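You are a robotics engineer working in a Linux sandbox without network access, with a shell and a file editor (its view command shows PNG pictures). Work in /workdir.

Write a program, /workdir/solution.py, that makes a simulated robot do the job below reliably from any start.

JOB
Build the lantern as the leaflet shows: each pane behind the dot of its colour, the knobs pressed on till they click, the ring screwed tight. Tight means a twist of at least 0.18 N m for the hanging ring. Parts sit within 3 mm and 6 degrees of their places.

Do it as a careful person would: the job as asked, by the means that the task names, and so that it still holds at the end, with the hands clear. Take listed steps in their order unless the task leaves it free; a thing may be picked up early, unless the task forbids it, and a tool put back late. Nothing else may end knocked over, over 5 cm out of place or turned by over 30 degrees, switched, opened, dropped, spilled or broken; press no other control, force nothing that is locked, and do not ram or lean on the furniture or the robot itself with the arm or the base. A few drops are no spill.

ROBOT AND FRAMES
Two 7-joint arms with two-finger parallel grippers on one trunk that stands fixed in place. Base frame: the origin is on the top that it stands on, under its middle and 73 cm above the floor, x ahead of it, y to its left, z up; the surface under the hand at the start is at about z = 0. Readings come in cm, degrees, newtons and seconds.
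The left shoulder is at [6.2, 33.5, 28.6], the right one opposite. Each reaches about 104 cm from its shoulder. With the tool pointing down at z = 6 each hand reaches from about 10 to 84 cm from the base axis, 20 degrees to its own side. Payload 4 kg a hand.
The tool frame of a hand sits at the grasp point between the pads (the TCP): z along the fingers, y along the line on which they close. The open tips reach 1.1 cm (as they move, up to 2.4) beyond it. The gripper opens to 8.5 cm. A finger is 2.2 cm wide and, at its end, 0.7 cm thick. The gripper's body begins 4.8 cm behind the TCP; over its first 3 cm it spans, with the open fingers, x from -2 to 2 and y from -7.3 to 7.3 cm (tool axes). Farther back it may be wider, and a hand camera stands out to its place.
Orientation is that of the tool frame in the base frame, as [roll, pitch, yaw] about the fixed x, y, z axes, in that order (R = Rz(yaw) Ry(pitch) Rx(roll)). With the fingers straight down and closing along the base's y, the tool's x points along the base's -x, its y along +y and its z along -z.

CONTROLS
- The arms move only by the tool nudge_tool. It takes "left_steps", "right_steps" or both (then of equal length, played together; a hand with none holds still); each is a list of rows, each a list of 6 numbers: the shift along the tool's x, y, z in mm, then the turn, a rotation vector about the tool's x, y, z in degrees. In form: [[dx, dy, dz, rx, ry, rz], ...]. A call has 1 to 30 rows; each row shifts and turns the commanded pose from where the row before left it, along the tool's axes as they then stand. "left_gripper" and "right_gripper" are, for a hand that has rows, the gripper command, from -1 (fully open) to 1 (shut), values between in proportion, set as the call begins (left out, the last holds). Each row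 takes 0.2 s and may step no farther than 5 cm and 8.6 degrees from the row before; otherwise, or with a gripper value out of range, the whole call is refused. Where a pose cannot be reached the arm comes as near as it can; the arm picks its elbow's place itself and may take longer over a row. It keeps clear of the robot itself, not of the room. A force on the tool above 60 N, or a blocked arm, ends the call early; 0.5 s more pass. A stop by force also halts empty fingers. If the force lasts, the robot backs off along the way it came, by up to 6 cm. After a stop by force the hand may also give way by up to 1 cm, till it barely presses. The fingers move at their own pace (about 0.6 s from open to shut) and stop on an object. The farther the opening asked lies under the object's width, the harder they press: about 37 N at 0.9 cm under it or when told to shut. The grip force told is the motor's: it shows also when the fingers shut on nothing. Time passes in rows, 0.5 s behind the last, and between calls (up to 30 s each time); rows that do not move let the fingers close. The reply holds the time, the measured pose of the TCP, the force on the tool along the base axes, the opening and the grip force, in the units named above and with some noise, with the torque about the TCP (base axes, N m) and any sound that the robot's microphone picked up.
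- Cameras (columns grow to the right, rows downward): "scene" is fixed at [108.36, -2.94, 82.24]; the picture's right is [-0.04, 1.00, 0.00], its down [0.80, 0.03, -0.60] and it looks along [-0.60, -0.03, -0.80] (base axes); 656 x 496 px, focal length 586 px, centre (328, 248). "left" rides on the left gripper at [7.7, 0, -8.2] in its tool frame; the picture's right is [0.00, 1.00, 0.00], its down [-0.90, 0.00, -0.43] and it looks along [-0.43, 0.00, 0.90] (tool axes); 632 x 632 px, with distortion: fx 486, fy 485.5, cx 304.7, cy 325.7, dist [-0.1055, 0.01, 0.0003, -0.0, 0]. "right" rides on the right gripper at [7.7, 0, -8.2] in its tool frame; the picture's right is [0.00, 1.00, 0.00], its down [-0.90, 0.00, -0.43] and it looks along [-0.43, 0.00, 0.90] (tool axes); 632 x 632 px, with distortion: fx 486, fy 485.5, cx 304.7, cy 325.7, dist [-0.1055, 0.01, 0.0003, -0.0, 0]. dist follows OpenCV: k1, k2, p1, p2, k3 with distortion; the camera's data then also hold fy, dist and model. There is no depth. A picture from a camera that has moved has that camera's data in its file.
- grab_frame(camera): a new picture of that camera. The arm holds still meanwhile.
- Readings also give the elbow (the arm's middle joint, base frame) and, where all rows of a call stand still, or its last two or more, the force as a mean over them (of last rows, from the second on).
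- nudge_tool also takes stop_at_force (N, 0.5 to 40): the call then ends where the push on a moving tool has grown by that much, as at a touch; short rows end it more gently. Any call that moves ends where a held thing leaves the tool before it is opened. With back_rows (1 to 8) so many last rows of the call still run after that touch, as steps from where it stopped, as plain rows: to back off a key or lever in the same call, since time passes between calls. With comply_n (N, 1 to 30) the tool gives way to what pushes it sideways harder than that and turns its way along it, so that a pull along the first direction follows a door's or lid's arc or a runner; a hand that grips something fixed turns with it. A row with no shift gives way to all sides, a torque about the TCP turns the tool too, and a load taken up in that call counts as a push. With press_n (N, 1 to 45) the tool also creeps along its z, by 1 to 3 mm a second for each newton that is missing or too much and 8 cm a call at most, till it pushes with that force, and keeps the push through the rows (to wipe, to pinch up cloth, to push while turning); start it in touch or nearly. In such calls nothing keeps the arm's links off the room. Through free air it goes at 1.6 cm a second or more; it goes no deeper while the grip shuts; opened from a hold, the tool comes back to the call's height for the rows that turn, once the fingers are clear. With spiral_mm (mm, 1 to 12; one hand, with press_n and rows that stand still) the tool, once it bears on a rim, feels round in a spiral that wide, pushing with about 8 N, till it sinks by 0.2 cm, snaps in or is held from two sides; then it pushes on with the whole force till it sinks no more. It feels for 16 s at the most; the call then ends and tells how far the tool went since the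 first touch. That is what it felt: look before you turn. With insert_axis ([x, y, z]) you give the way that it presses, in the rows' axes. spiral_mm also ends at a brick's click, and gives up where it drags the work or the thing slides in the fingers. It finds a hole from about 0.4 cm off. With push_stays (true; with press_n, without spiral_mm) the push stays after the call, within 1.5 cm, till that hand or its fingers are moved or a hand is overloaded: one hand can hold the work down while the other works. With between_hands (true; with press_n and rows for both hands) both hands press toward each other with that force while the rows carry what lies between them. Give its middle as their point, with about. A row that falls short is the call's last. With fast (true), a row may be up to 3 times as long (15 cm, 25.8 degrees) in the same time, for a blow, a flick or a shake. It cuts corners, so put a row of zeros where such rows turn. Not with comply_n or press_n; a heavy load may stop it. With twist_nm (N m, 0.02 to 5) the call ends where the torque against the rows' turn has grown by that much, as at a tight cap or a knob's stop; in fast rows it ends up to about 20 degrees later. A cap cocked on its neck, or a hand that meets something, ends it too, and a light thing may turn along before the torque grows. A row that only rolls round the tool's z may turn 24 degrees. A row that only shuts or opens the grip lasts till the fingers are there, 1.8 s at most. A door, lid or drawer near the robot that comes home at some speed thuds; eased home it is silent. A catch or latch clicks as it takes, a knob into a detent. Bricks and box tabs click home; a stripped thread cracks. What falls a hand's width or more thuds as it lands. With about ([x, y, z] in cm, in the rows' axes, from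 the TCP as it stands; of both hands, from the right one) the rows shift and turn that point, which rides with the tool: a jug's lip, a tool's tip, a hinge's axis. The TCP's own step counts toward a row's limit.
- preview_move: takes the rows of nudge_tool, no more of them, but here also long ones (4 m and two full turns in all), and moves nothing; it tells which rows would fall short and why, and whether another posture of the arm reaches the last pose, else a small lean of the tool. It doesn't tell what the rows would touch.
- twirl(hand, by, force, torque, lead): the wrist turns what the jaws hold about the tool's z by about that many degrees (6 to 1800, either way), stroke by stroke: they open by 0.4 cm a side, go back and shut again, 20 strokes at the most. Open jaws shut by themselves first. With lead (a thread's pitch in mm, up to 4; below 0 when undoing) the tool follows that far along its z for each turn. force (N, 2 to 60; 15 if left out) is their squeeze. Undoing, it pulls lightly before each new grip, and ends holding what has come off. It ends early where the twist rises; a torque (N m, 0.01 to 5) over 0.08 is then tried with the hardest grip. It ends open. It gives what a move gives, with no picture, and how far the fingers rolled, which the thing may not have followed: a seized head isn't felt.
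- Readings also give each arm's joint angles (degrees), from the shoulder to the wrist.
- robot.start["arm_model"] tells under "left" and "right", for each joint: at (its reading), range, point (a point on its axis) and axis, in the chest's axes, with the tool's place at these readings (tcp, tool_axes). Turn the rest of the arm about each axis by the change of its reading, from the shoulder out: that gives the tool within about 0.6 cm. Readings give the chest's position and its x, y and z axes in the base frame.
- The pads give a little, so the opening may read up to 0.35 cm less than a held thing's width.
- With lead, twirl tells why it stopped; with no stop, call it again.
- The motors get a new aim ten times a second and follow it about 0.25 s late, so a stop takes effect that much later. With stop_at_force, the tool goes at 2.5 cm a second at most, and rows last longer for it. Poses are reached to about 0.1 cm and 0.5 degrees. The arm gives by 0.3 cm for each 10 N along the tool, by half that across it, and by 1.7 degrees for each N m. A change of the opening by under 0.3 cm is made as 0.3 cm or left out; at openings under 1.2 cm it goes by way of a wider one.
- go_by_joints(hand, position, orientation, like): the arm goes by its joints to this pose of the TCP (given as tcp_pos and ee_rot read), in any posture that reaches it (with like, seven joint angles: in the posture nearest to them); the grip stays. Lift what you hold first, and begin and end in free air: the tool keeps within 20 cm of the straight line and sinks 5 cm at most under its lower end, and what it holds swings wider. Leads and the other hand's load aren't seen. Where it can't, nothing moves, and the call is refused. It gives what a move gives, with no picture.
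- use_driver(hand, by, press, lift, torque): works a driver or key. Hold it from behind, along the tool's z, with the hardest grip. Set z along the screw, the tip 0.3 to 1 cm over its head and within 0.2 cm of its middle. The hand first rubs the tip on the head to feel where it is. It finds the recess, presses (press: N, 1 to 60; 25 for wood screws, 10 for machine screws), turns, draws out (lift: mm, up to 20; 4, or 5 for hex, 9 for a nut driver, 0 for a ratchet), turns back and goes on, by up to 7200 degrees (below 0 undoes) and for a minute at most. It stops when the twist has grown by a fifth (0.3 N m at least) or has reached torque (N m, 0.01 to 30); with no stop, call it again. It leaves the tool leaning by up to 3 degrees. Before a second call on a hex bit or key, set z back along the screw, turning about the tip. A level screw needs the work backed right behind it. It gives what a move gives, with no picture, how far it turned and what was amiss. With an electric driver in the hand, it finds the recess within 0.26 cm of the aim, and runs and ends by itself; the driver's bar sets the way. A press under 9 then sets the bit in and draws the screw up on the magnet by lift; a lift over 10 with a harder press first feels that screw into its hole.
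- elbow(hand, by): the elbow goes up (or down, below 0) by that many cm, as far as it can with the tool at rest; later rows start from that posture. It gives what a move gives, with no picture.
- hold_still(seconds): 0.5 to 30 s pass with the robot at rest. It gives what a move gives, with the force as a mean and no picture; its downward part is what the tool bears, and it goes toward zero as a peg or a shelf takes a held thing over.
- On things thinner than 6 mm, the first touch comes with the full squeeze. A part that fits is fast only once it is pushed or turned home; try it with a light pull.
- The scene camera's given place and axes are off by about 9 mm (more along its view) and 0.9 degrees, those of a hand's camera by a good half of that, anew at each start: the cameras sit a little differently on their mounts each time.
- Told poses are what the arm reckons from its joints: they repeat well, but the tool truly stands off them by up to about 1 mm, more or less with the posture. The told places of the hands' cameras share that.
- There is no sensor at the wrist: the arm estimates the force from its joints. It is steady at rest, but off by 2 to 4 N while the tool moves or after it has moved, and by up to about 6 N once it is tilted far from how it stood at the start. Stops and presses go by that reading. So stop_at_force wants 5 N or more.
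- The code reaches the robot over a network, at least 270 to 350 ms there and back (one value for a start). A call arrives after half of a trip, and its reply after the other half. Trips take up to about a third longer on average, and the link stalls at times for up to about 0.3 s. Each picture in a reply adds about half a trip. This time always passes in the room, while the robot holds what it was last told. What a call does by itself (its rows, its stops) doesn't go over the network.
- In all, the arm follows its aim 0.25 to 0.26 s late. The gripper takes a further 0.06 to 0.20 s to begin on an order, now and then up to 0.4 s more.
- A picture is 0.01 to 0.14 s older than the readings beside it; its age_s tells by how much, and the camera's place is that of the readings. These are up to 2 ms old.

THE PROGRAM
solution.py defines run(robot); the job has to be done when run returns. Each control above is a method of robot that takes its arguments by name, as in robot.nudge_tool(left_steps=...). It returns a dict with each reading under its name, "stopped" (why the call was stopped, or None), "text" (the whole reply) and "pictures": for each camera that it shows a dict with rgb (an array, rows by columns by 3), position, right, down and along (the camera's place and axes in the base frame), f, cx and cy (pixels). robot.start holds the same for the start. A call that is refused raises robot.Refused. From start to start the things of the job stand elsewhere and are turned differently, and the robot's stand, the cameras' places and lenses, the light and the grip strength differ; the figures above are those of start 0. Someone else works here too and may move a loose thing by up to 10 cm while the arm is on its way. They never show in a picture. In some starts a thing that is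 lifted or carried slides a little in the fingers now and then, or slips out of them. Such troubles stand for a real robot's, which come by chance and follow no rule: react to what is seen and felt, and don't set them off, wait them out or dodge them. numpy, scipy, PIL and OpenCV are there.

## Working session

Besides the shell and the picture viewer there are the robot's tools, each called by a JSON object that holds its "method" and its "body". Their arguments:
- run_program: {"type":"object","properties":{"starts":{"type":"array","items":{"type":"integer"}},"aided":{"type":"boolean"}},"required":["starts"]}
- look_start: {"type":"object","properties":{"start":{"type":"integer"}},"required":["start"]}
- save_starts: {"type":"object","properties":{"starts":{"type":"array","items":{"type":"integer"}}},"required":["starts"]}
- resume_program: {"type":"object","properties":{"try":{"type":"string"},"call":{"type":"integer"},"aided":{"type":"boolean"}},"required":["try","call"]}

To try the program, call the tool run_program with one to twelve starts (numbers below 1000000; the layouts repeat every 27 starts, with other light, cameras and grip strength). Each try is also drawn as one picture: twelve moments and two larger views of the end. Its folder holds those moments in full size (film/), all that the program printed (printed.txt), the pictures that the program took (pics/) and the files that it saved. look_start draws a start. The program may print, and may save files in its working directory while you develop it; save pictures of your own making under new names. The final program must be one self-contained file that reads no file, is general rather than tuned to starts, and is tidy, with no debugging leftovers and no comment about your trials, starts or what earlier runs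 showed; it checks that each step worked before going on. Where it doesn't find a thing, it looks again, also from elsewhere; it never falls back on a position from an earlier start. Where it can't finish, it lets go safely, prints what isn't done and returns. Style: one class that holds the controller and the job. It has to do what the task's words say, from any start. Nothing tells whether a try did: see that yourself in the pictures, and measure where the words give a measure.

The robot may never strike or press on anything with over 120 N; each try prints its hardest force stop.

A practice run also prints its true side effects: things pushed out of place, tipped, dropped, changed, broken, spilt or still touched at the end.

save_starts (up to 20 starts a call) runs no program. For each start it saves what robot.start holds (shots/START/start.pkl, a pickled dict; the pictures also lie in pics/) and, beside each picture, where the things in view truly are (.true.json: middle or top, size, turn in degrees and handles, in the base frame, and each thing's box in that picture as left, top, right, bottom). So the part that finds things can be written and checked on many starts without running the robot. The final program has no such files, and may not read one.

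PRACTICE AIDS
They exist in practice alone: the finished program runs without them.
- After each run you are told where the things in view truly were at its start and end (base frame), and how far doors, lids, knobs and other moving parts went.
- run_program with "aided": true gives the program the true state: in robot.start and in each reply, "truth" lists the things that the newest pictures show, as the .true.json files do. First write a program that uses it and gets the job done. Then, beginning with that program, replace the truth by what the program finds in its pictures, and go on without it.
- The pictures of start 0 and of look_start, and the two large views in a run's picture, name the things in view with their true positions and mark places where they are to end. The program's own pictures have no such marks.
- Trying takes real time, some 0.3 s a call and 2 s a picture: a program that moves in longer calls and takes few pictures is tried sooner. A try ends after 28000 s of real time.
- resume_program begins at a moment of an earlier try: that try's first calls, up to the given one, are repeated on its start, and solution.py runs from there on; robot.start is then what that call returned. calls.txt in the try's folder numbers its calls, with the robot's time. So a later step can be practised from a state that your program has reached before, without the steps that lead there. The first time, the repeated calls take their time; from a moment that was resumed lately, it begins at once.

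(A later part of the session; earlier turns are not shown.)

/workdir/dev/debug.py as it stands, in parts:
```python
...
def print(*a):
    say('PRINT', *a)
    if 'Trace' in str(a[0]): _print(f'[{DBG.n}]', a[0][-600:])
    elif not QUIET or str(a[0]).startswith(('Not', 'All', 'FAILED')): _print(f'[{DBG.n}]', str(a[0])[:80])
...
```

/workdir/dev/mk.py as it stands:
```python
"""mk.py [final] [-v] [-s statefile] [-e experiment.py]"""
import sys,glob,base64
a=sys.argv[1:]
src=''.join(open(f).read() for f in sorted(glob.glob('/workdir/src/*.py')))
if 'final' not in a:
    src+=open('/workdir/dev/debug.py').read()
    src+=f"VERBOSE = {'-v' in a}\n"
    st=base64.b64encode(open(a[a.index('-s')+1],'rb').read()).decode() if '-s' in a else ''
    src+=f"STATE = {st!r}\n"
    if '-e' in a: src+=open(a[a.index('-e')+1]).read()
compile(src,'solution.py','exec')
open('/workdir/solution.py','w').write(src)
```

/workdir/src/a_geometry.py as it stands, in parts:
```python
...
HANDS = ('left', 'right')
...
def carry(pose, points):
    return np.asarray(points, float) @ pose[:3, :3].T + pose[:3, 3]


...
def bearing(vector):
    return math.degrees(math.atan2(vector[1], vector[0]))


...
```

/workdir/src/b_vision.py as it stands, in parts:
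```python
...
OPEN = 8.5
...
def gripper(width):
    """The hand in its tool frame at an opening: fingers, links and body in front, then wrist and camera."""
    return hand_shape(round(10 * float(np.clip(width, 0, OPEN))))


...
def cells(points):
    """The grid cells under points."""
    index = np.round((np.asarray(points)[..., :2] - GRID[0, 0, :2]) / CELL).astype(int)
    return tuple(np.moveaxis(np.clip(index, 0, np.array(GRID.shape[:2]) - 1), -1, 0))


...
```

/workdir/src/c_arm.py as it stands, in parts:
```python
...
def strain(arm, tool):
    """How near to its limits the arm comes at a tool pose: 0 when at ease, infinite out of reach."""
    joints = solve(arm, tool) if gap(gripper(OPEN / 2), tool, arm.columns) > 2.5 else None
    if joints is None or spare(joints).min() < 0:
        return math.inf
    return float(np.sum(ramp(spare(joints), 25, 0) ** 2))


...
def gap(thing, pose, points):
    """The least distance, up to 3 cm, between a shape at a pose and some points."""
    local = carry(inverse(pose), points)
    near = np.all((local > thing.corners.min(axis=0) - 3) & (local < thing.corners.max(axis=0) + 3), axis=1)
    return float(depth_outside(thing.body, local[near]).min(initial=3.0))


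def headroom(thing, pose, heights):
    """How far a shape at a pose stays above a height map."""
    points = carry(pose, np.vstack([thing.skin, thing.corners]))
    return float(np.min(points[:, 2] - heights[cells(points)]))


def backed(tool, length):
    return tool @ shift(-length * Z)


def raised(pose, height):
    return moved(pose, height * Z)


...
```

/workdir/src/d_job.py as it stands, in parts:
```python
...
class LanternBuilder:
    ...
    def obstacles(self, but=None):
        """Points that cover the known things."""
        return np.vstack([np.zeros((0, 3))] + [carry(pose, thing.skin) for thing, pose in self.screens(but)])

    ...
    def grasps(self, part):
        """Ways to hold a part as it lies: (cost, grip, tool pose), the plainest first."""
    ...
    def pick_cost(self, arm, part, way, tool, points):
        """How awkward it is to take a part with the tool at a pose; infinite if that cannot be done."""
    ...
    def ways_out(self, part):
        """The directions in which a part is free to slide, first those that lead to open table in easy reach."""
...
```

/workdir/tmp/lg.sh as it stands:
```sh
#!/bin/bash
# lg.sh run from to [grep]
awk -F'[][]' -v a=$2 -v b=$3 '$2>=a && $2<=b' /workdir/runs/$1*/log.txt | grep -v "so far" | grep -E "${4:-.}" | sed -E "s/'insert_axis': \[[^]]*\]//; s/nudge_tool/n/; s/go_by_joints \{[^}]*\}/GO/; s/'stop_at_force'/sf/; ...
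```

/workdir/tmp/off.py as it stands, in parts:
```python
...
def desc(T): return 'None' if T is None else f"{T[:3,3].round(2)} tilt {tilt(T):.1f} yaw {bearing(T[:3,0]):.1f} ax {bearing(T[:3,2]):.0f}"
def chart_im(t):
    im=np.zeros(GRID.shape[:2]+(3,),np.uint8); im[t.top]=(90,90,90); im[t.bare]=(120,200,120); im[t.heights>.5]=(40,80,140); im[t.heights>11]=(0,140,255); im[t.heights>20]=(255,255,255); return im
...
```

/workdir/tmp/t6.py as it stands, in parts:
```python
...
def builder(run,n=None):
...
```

{"method": "run_program", "body": {"starts": [8,12,19,24,25,65,68]}}

```text
start 8: the program ran to its end; ended at 621 s after 223 calls; force stops 0; side effects: none; picture: runs/022_start8/film.png
truly, at the start (base frame, cm): lantern frame middle [47.1, -8.1, 7.6], turned 101.0 degrees; lantern candlestick middle [49.2, 10.4, 4.6], turned 114.0 degrees; drip pan middle [58.3, 13.7, 1.4], turned 91.0 degrees; lantern candle middle [44.5, 16.4, 3.3], turned 171.0 degrees; red lantern pane middle [47.7, -34.5, 6.8], turned 90.0 degrees; yellow lantern pane middle [41.9, -41.5, 6.8], turned 90.0 degrees; green lantern pane middle [53.5, -31.5, 6.8], turned 90.0 degrees; blue lantern pane middle [47.7, -44.5, 6.8], turned 90.0 degrees; red lantern pane middle [36.1, -34.5, 6.8], turned 90.0 degrees; yellow lantern pane middle [53.5, -41.5, 6.8], turned 90.0 degrees; green lantern pane middle [41.9, -31.5, 6.8], turned 90.0 degrees; blue lantern pane middle [36.1, -44.5, 6.8], turned 90.0 degrees; lantern roof middle [41.2, 34.2, 5.0], turned -35.0 degrees; lantern crown middle [59.7, 29.3, 1.7], turned -75.0 degrees; smoke hood middle [56.6, 37.5, 1.1], turned 170.0 degrees; acorn knob middle [59.5, -29.0, 1.9], turned 90.0 degrees
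truly, at the end (base frame, cm): lantern frame middle [47.1, -8.1, 7.6], turned 101.0 degrees; lantern candlestick middle [49.0, 10.9, 4.6], turned 112.0 degrees; drip pan middle [58.2, 14.0, 1.4], turned 90.0 degrees; lantern candle middle [44.5, 17.0, 3.3], turned 170.0 degrees; red lantern pane middle [50.5, -13.3, 7.8], turned -146.0 degrees; yellow lantern pane middle [41.9, -41.5, 6.8], turned 90.0 degrees; green lantern pane middle [53.5, -31.5, 6.8], turned 90.0 degrees; blue lantern pane middle [48.2, -2.0, 7.8], turned -11.0 degrees; red lantern pane middle [36.1, -34.5, 6.8], turned 90.0 degrees; yellow lantern pane middle [53.5, -41.5, 6.8], turned 90.0 degrees; green lantern pane middle [41.9, -31.5, 6.8], turned 90.0 degrees; blue lantern pane middle [36.1, -44.5, 6.8], turned 90.0 degrees; lantern roof middle [41.8, 34.9, 5.0], turned -37.0 degrees; lantern crown middle [60.0, 29.5, 1.7], turned -77.0 degrees; smoke hood middle [56.9, 37.7, 1.1], turned 176.0 degrees; acorn knob middle [59.5, -29.0, 1.9], turned 90.0 degrees
[97] RING DONE
[97] Traceback (most recent call last):
  File "solution.py", line 1895, in g
    try: action(*a)
         ~~~~~~^^^^
  File "solution.py", line 1948, in drop
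    self.take(part, self.choose(part, self.seats_for(part, 5)))
                    ~~~~~~~~~~~^^^^^^^^^^^^^^^^^^^^^^^^^^^^^^^
  File "solution.py", line 1331, in choose
    hands, kind, lies = self.nearest_hands(part.pose[:3, 3]), part.kind, not stands(part.pose)
                                           ~~~~~~~~~^^^^^^^
TypeError: 'NoneType' object is not subscriptable

[97] drop: 'NoneType' object is not subscriptable
[155] PANE
[171] drop: TEST DROP from (25.87 30.92 4.83 tilt 11.6 yaw 172.2 ax -97)
[220] PANE
[222] All parts are fitted.

start 12: the program ran to its end; ended at 697 s after 251 calls; force stops 0; side effects: none; picture: runs/022_start12/film.png
truly, at the start (base frame, cm): lantern frame middle [48.0, -5.5, 7.6], turned 4.0 degrees; lantern candlestick middle [48.8, 17.2, 4.6], turned -7.0 degrees; drip pan middle [58.7, 12.1, 1.4], turned -3.0 degrees; lantern candle middle [44.3, 9.5, 3.3], turned -73.0 degrees; red lantern pane middle [47.7, -34.5, 6.8], turned 90.0 degrees; yellow lantern pane middle [41.9, -41.5, 6.8], turned 90.0 degrees; green lantern pane middle [53.5, -31.5, 6.8], turned 90.0 degrees; blue lantern pane middle [47.7, -44.5, 6.8], turned 90.0 degrees; red lantern pane middle [36.1, -34.5, 6.8], turned 90.0 degrees; yellow lantern pane middle [53.5, -41.5, 6.8], turned 90.0 degrees; green lantern pane middle [41.9, -31.5, 6.8], turned 90.0 degrees; blue lantern pane middle [36.1, -44.5, 6.8], turned 90.0 degrees; lantern roof middle [35.0, 31.8, 4.9], turned -159.0 degrees; lantern crown middle [37.6, 18.1, 1.7], turned -64.0 degrees; smoke hood middle [53.7, 34.9, 1.4], turned -157.0 degrees; acorn knob middle [59.5, -29.0, 1.9], turned 90.0 degrees
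truly, at the end (base frame, cm): lantern frame middle [48.0, -5.5, 7.6], turned 4.0 degrees; lantern candlestick middle [48.8, 17.2, 4.6], turned -7.0 degrees; drip pan middle [58.7, 12.1, 1.4], turned -3.0 degrees; lantern candle middle [44.4, 9.5, 3.3], turned -72.0 degrees; red lantern pane middle [47.7, -34.5, 6.8], turned 90.0 degrees; yellow lantern pane middle [41.9, -41.5, 6.8], turned 90.0 degrees; green lantern pane middle [53.5, -31.5, 6.8], turned 90.0 degrees; blue lantern pane middle [42.1, -3.5, 7.8], turned 71.0 degrees; red lantern pane middle [36.1, -34.5, 6.8], turned 90.0 degrees; yellow lantern pane middle [53.5, -41.5, 6.8], turned 90.0 degrees; green lantern pane middle [45.2, 0.0, 7.8], turned -154.0 degrees; blue lantern pane middle [36.1, -44.5, 6.8], turned 90.0 degrees; lantern roof middle [35.1, 31.9, 4.9], turned -159.0 degrees; lantern crown middle [37.7, 18.2, 1.7], turned -64.0 degrees; smoke hood middle [53.7, 35.0, 1.4], turned -157.0 degrees; acorn knob middle [59.5, -29.0, 1.9], turned 90.0 degrees
[74] ring: the fingers missed it
[86] ring: the fingers met something
[121] RING DONE
[138] drop: TEST DROP from (33.93 -15.02 4.84 tilt 12.1 yaw -168.8 ax -79)
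[184] PANE
[202] drop: TEST DROP from (31.99 -16.96 4.82 tilt 11.8 yaw 77.3 ax -14)
[248] PANE
[250] All parts are fitted.

start 19: the program ran to its end; ended at 728 s after 258 calls; force stops 0; side effects: none; picture: runs/022_start19/film.png
truly, at the start (base frame, cm): lantern frame middle [42.8, -8.8, 7.6], turned -74.0 degrees; lantern candlestick middle [49.5, 11.2, 4.6], turned 90.0 degrees; drip pan middle [58.8, 10.0, 1.4], turned 140.0 degrees; lantern candle middle [39.5, 15.3, 3.3], turned 62.0 degrees; red lantern pane middle [48.5, -33.9, 6.8], turned 87.0 degrees; yellow lantern pane middle [42.4, -40.6, 6.8], turned 87.0 degrees; green lantern pane middle [54.5, -31.2, 6.8], turned 87.0 degrees; blue lantern pane middle [48.0, -43.9, 6.8], turned 87.0 degrees; red lantern pane middle [36.9, -33.4, 6.8], turned 87.0 degrees; yellow lantern pane middle [54.0, -41.2, 6.8], turned 87.0 degrees; green lantern pane middle [42.9, -30.7, 6.8], turned 87.0 degrees; blue lantern pane middle [36.4, -43.3, 6.8], turned 87.0 degrees; lantern roof middle [44.3, 28.5, 5.0], turned 142.0 degrees; lantern crown middle [60.1, 22.5, 1.7], turned -44.0 degrees; smoke hood middle [60.8, 39.4, 0.6], turned -19.0 degrees; acorn knob middle [60.6, -29.1, 1.9], turned 87.0 degrees
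truly, at the end (base frame, cm): 
[72] ring: the fingers missed it
[84] ring: the fingers met something
[122] RING DONE
[139] drop: TEST DROP from (61.70 -16.56 4.80 tilt 11.8 yaw 104.9 ax -166)
[191] PANE
[208] drop: TEST DROP from (56.63 -17.95 4.84 tilt 12.1 yaw -75.4 ax 15)
[254] PANE
[256] All parts are fitted.

start 24: the program ran to its end; ended at 639 s after 226 calls; force stops 0; side effects: none; picture: runs/022_start24/film.png
truly, at the start (base frame, cm): lantern frame middle [48.0, -1.6, 7.6], turned 19.0 degrees; lantern candlestick middle [37.1, 14.4, 4.6], turned -78.0 degrees; drip pan middle [40.9, 22.3, 1.4], turned 62.0 degrees; lantern candle middle [29.6, 10.0, 3.3], turned 135.0 degrees; red lantern pane middle [65.3, -18.4, 6.8], turned 135.0 degrees; yellow lantern pane middle [66.1, -27.5, 6.8], turned 135.0 degrees; green lantern pane middle [67.3, -12.2, 6.8], turned 135.0 degrees; blue lantern pane middle [72.3, -25.5, 6.8], turned 135.0 degrees; red lantern pane middle [57.1, -26.6, 6.8], turned 135.0 degrees; yellow lantern pane middle [74.3, -19.3, 6.8], turned 135.0 degrees; green lantern pane middle [59.1, -20.4, 6.8], turned 135.0 degrees; blue lantern pane middle [64.1, -33.7, 6.8], turned 135.0 degrees; lantern roof middle [14.0, 14.6, 5.0], turned -132.0 degrees; lantern crown middle [23.8, 40.0, 0.9], turned -22.0 degrees; smoke hood middle [30.4, 23.3, 1.4], turned -121.0 degrees; acorn knob middle [67.4, -6.5, 1.5], turned -84.0 degrees
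truly, at the end (base frame, cm): lantern frame middle [48.0, -1.6, 7.6], turned 19.0 degrees; lantern candlestick middle [37.1, 14.4, 4.6], turned -78.0 degrees; drip pan middle [40.9, 22.3, 1.4], turned 62.0 degrees; lantern candle middle [29.6, 10.0, 3.3], turned 135.0 degrees; red lantern pane middle [52.7, 2.5, 7.8], turned 131.0 degrees; yellow lantern pane middle [66.1, -27.5, 6.8], turned 135.0 degrees; green lantern pane middle [67.3, -12.2, 6.8], turned 135.0 degrees; blue lantern pane middle [54.2, -2.0, 7.8], turned 87.0 degrees; red lantern pane middle [57.1, -26.6, 6.8], turned 135.0 degrees; yellow lantern pane middle [74.3, -19.3, 6.8], turned 135.0 degrees; green lantern pane middle [59.1, -20.4, 6.8], turned 135.0 degrees; blue lantern pane middle [64.1, -33.7, 6.8], turned 135.0 degrees; lantern roof middle [14.0, 14.6, 5.0], turned -132.0 degrees; lantern crown middle [23.8, 40.0, 0.9], turned -22.0 degrees; smoke hood middle [30.4, 23.3, 1.4], turned -121.0 degrees; acorn knob middle [67.4, -6.5, 1.5], turned -84.0 degrees
[100] RING DONE
[118] drop: TEST DROP from (29.52 -5.57 4.82 tilt 11.8 yaw -39.2 ax 49)
[165] PANE
[182] drop: TEST DROP from (28.75 -2.55 4.70 tilt 12.0 yaw -114.5 ax -24)
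[224] PANE
[226] All parts are fitted.

start 25: the program ran to its end; ended at 714 s after 218 calls; force stops 0; side effects: none; picture: runs/022_start25/film.png
truly, at the start (base frame, cm): lantern frame middle [44.8, -8.4, 7.6], turned 85.0 degrees; lantern candlestick middle [44.6, 16.6, 4.6], turned -99.0 degrees; drip pan middle [57.8, 11.8, 1.4], turned 90.0 degrees; lantern candle middle [51.2, 13.4, 3.3], turned -177.0 degrees; red lantern pane middle [47.6, -34.5, 6.8], turned 91.0 degrees; yellow lantern pane middle [42.0, -41.6, 6.8], turned 91.0 degrees; green lantern pane middle [53.3, -31.4, 6.8], turned 91.0 degrees; blue lantern pane middle [47.8, -44.5, 6.8], turned 91.0 degrees; red lantern pane middle [36.0, -34.8, 6.8], turned 91.0 degrees; yellow lantern pane middle [53.6, -41.4, 6.8], turned 91.0 degrees; green lantern pane middle [41.7, -31.6, 6.8], turned 91.0 degrees; blue lantern pane middle [36.2, -44.8, 6.8], turned 91.0 degrees; lantern roof middle [40.3, 32.0, 5.0], turned -160.0 degrees; lantern crown middle [61.0, 22.6, 1.7], turned -57.0 degrees; smoke hood middle [56.7, 34.9, 1.2], turned 77.0 degrees; acorn knob middle [59.3, -28.7, 1.9], turned 91.0 degrees
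truly, at the end (base frame, cm): lantern frame middle [44.8, -8.4, 7.6], turned 85.0 degrees; lantern candlestick middle [44.6, 16.6, 4.6], turned -99.0 degrees; drip pan middle [57.8, 11.8, 1.4], turned 90.0 degrees; lantern candle middle [51.2, 13.4, 3.3], turned -177.0 degrees; red lantern pane middle [47.6, -34.5, 6.8], turned 91.0 degrees; yellow lantern pane middle [21.2, 20.2, 0.3], turned -56.0 degrees; green lantern pane middle [53.3, -31.4, 6.8], turned 91.0 degrees; blue lantern pane middle [47.7, -3.0, 7.8], turned 153.0 degrees; red lantern pane middle [36.0, -34.8, 6.8], turned 91.0 degrees; yellow lantern pane middle [53.6, -41.4, 6.8], turned 91.0 degrees; green lantern pane middle [41.7, -31.6, 6.8], turned 91.0 degrees; blue lantern pane middle [36.2, -44.8, 6.8], turned 91.0 degrees; lantern roof middle [40.3, 32.0, 5.0], turned -160.0 degrees; lantern crown middle [61.0, 22.6, 1.7], turned -57.0 degrees; smoke hood middle [56.7, 34.9, 1.2], turned 77.0 degrees; acorn knob middle [59.3, -28.7, 1.9], turned 91.0 degrees
[95] RING DONE
[112] drop: TEST DROP from (27.77 24.65 4.82 tilt 11.8 yaw -56.1 ax -146)
[121] yellow pane: it can neither be grasped nor pushed
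[128] yellow pane: it can neither be grasped nor pushed
[135] yellow pane: it can neither be grasped nor pushed
[146] yellow pane: it can neither be grasped nor pushed
[153] yellow pane: it can neither be grasped nor pushed
[153] PANE
[170] drop: TEST DROP from (62.61 -1.05 4.83 tilt 12.3 yaw 76.4 ax 166)
[216] PANE
[218] All parts are fitted.

start 65: the program ran to its end; ended at 628 s after 225 calls; force stops 0; side effects: none; picture: runs/022_start65/film.png
truly, at the start (base frame, cm): lantern frame middle [48.6, -1.0, 7.6], turned -19.0 degrees; lantern candlestick middle [32.8, 18.3, 4.6], turned 56.0 degrees; drip pan middle [41.5, 19.4, 1.4], turned 131.0 degrees; lantern candle middle [30.7, 9.2, 3.3], turned 131.0 degrees; red lantern pane middle [65.2, -19.0, 6.8], turned 135.0 degrees; yellow lantern pane middle [66.0, -28.0, 6.8], turned 135.0 degrees; green lantern pane middle [67.2, -12.7, 6.8], turned 135.0 degrees; blue lantern pane middle [72.3, -26.0, 6.8], turned 135.0 degrees; red lantern pane middle [57.0, -27.2, 6.8], turned 135.0 degrees; yellow lantern pane middle [74.2, -19.8, 6.8], turned 135.0 degrees; green lantern pane middle [59.0, -20.9, 6.8], turned 135.0 degrees; blue lantern pane middle [64.1, -34.2, 6.8], turned 135.0 degrees; lantern roof middle [18.5, 14.4, 5.0], turned -140.0 degrees; lantern crown middle [21.9, 40.5, 0.9], turned 95.0 degrees; smoke hood middle [27.0, 26.7, 1.4], turned 19.0 degrees; acorn knob middle [70.2, -5.3, 1.5], turned -159.0 degrees
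truly, at the end (base frame, cm): lantern frame middle [48.6, -0.9, 7.6], turned -18.0 degrees; lantern candlestick middle [32.9, 18.8, 4.6], turned 57.0 degrees; drip pan middle [41.5, 20.1, 1.4], turned 132.0 degrees; lantern candle middle [31.0, 9.7, 3.3], turned 132.0 degrees; red lantern pane middle [65.2, -18.9, 6.8], turned 135.0 degrees; yellow lantern pane middle [66.0, -28.0, 6.8], turned 135.0 degrees; green lantern pane middle [48.2, 5.2, 7.8], turned 4.0 degrees; blue lantern pane middle [72.3, -26.0, 6.8], turned 135.0 degrees; red lantern pane middle [57.0, -27.2, 6.8], turned 135.0 degrees; yellow lantern pane middle [74.2, -19.8, 6.8], turned 135.0 degrees; green lantern pane middle [59.0, -20.9, 6.8], turned 135.0 degrees; blue lantern pane middle [43.9, 3.1, 7.8], turned -131.0 degrees; lantern roof middle [18.6, 14.7, 5.0], turned -139.0 degrees; lantern crown middle [21.9, 40.5, 0.9], turned 95.0 degrees; smoke hood middle [26.9, 27.2, 1.4], turned 20.0 degrees; acorn knob middle [70.2, -5.3, 1.5], turned -159.0 degrees
[100] RING DONE
[118] drop: TEST DROP from (81.82 -41.90 4.84 tilt 12.0 yaw 83.0 ax 173)
[160] PANE
[179] drop: TEST DROP from (81.50 -42.66 4.85 tilt 11.9 yaw 66.0 ax 155)
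[222] PANE
[224] All parts are fitted.

start 68: the program ran to its end; ended at 570 s after 211 calls; force stops 0; side effects: none; picture: runs/022_start68/film.png
truly, at the start (base frame, cm): lantern frame middle [46.5, -1.4, 7.6], turned -14.0 degrees; lantern candlestick middle [33.4, 13.1, 4.6], turned -102.0 degrees; drip pan middle [39.1, 22.7, 1.4], turned 37.0 degrees; lantern candle middle [27.5, 7.7, 3.3], turned 162.0 degrees; red lantern pane middle [64.9, -18.2, 6.8], turned 137.0 degrees; yellow lantern pane middle [66.1, -27.2, 6.8], turned 137.0 degrees; green lantern pane middle [66.6, -11.9, 6.8], turned 137.0 degrees; blue lantern pane middle [72.3, -24.9, 6.8], turned 137.0 degrees; red lantern pane middle [57.0, -26.7, 6.8], turned 137.0 degrees; yellow lantern pane middle [74.0, -18.6, 6.8], turned 137.0 degrees; green lantern pane middle [58.8, -20.4, 6.8], turned 137.0 degrees; blue lantern pane middle [64.4, -33.5, 6.8], turned 137.0 degrees; lantern roof middle [13.4, 17.6, 5.0], turned 26.0 degrees; lantern crown middle [20.6, 38.7, 0.9], turned 149.0 degrees; smoke hood middle [26.0, 30.3, 1.4], turned -126.0 degrees; acorn knob middle [68.9, -5.7, 1.9], turned 137.0 degrees
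truly, at the end (base frame, cm): lantern frame middle [46.5, -1.4, 7.6], turned -14.0 degrees; lantern candlestick middle [33.4, 13.1, 4.6], turned -102.0 degrees; drip pan middle [39.1, 22.7, 1.4], turned 37.0 degrees; lantern candle middle [27.5, 7.7, 3.3], turned 162.0 degrees; red lantern pane middle [40.4, -2.3, 7.8], turned -82.0 degrees; yellow lantern pane middle [66.1, -27.2, 6.8], turned 137.0 degrees; green lantern pane middle [66.6, -11.9, 6.8], turned 137.0 degrees; blue lantern pane middle [72.3, -24.9, 6.8], turned 137.0 degrees; red lantern pane middle [52.7, -0.6, 7.8], turned -82.0 degrees; yellow lantern pane middle [74.0, -18.6, 6.8], turned 137.0 degrees; green lantern pane middle [58.8, -20.4, 6.8], turned 137.0 degrees; blue lantern pane middle [64.4, -33.5, 6.8], turned 137.0 degrees; lantern roof middle [13.4, 17.6, 5.0], turned 26.0 degrees; lantern crown middle [20.6, 38.7, 0.9], turned 149.0 degrees; smoke hood middle [26.0, 30.3, 1.4], turned -126.0 degrees; acorn knob middle [68.9, -5.7, 1.9], turned 137.0 degrees
[100] RING DONE
[118] drop: TEST DROP from (81.32 -43.30 4.83 tilt 12.2 yaw 51.2 ax 141)
[162] PANE
[176] drop: a move was cut short: stopped in row 5 (right hand): the held thing left t
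[209] PANE
[211] All parts are fitted.
```

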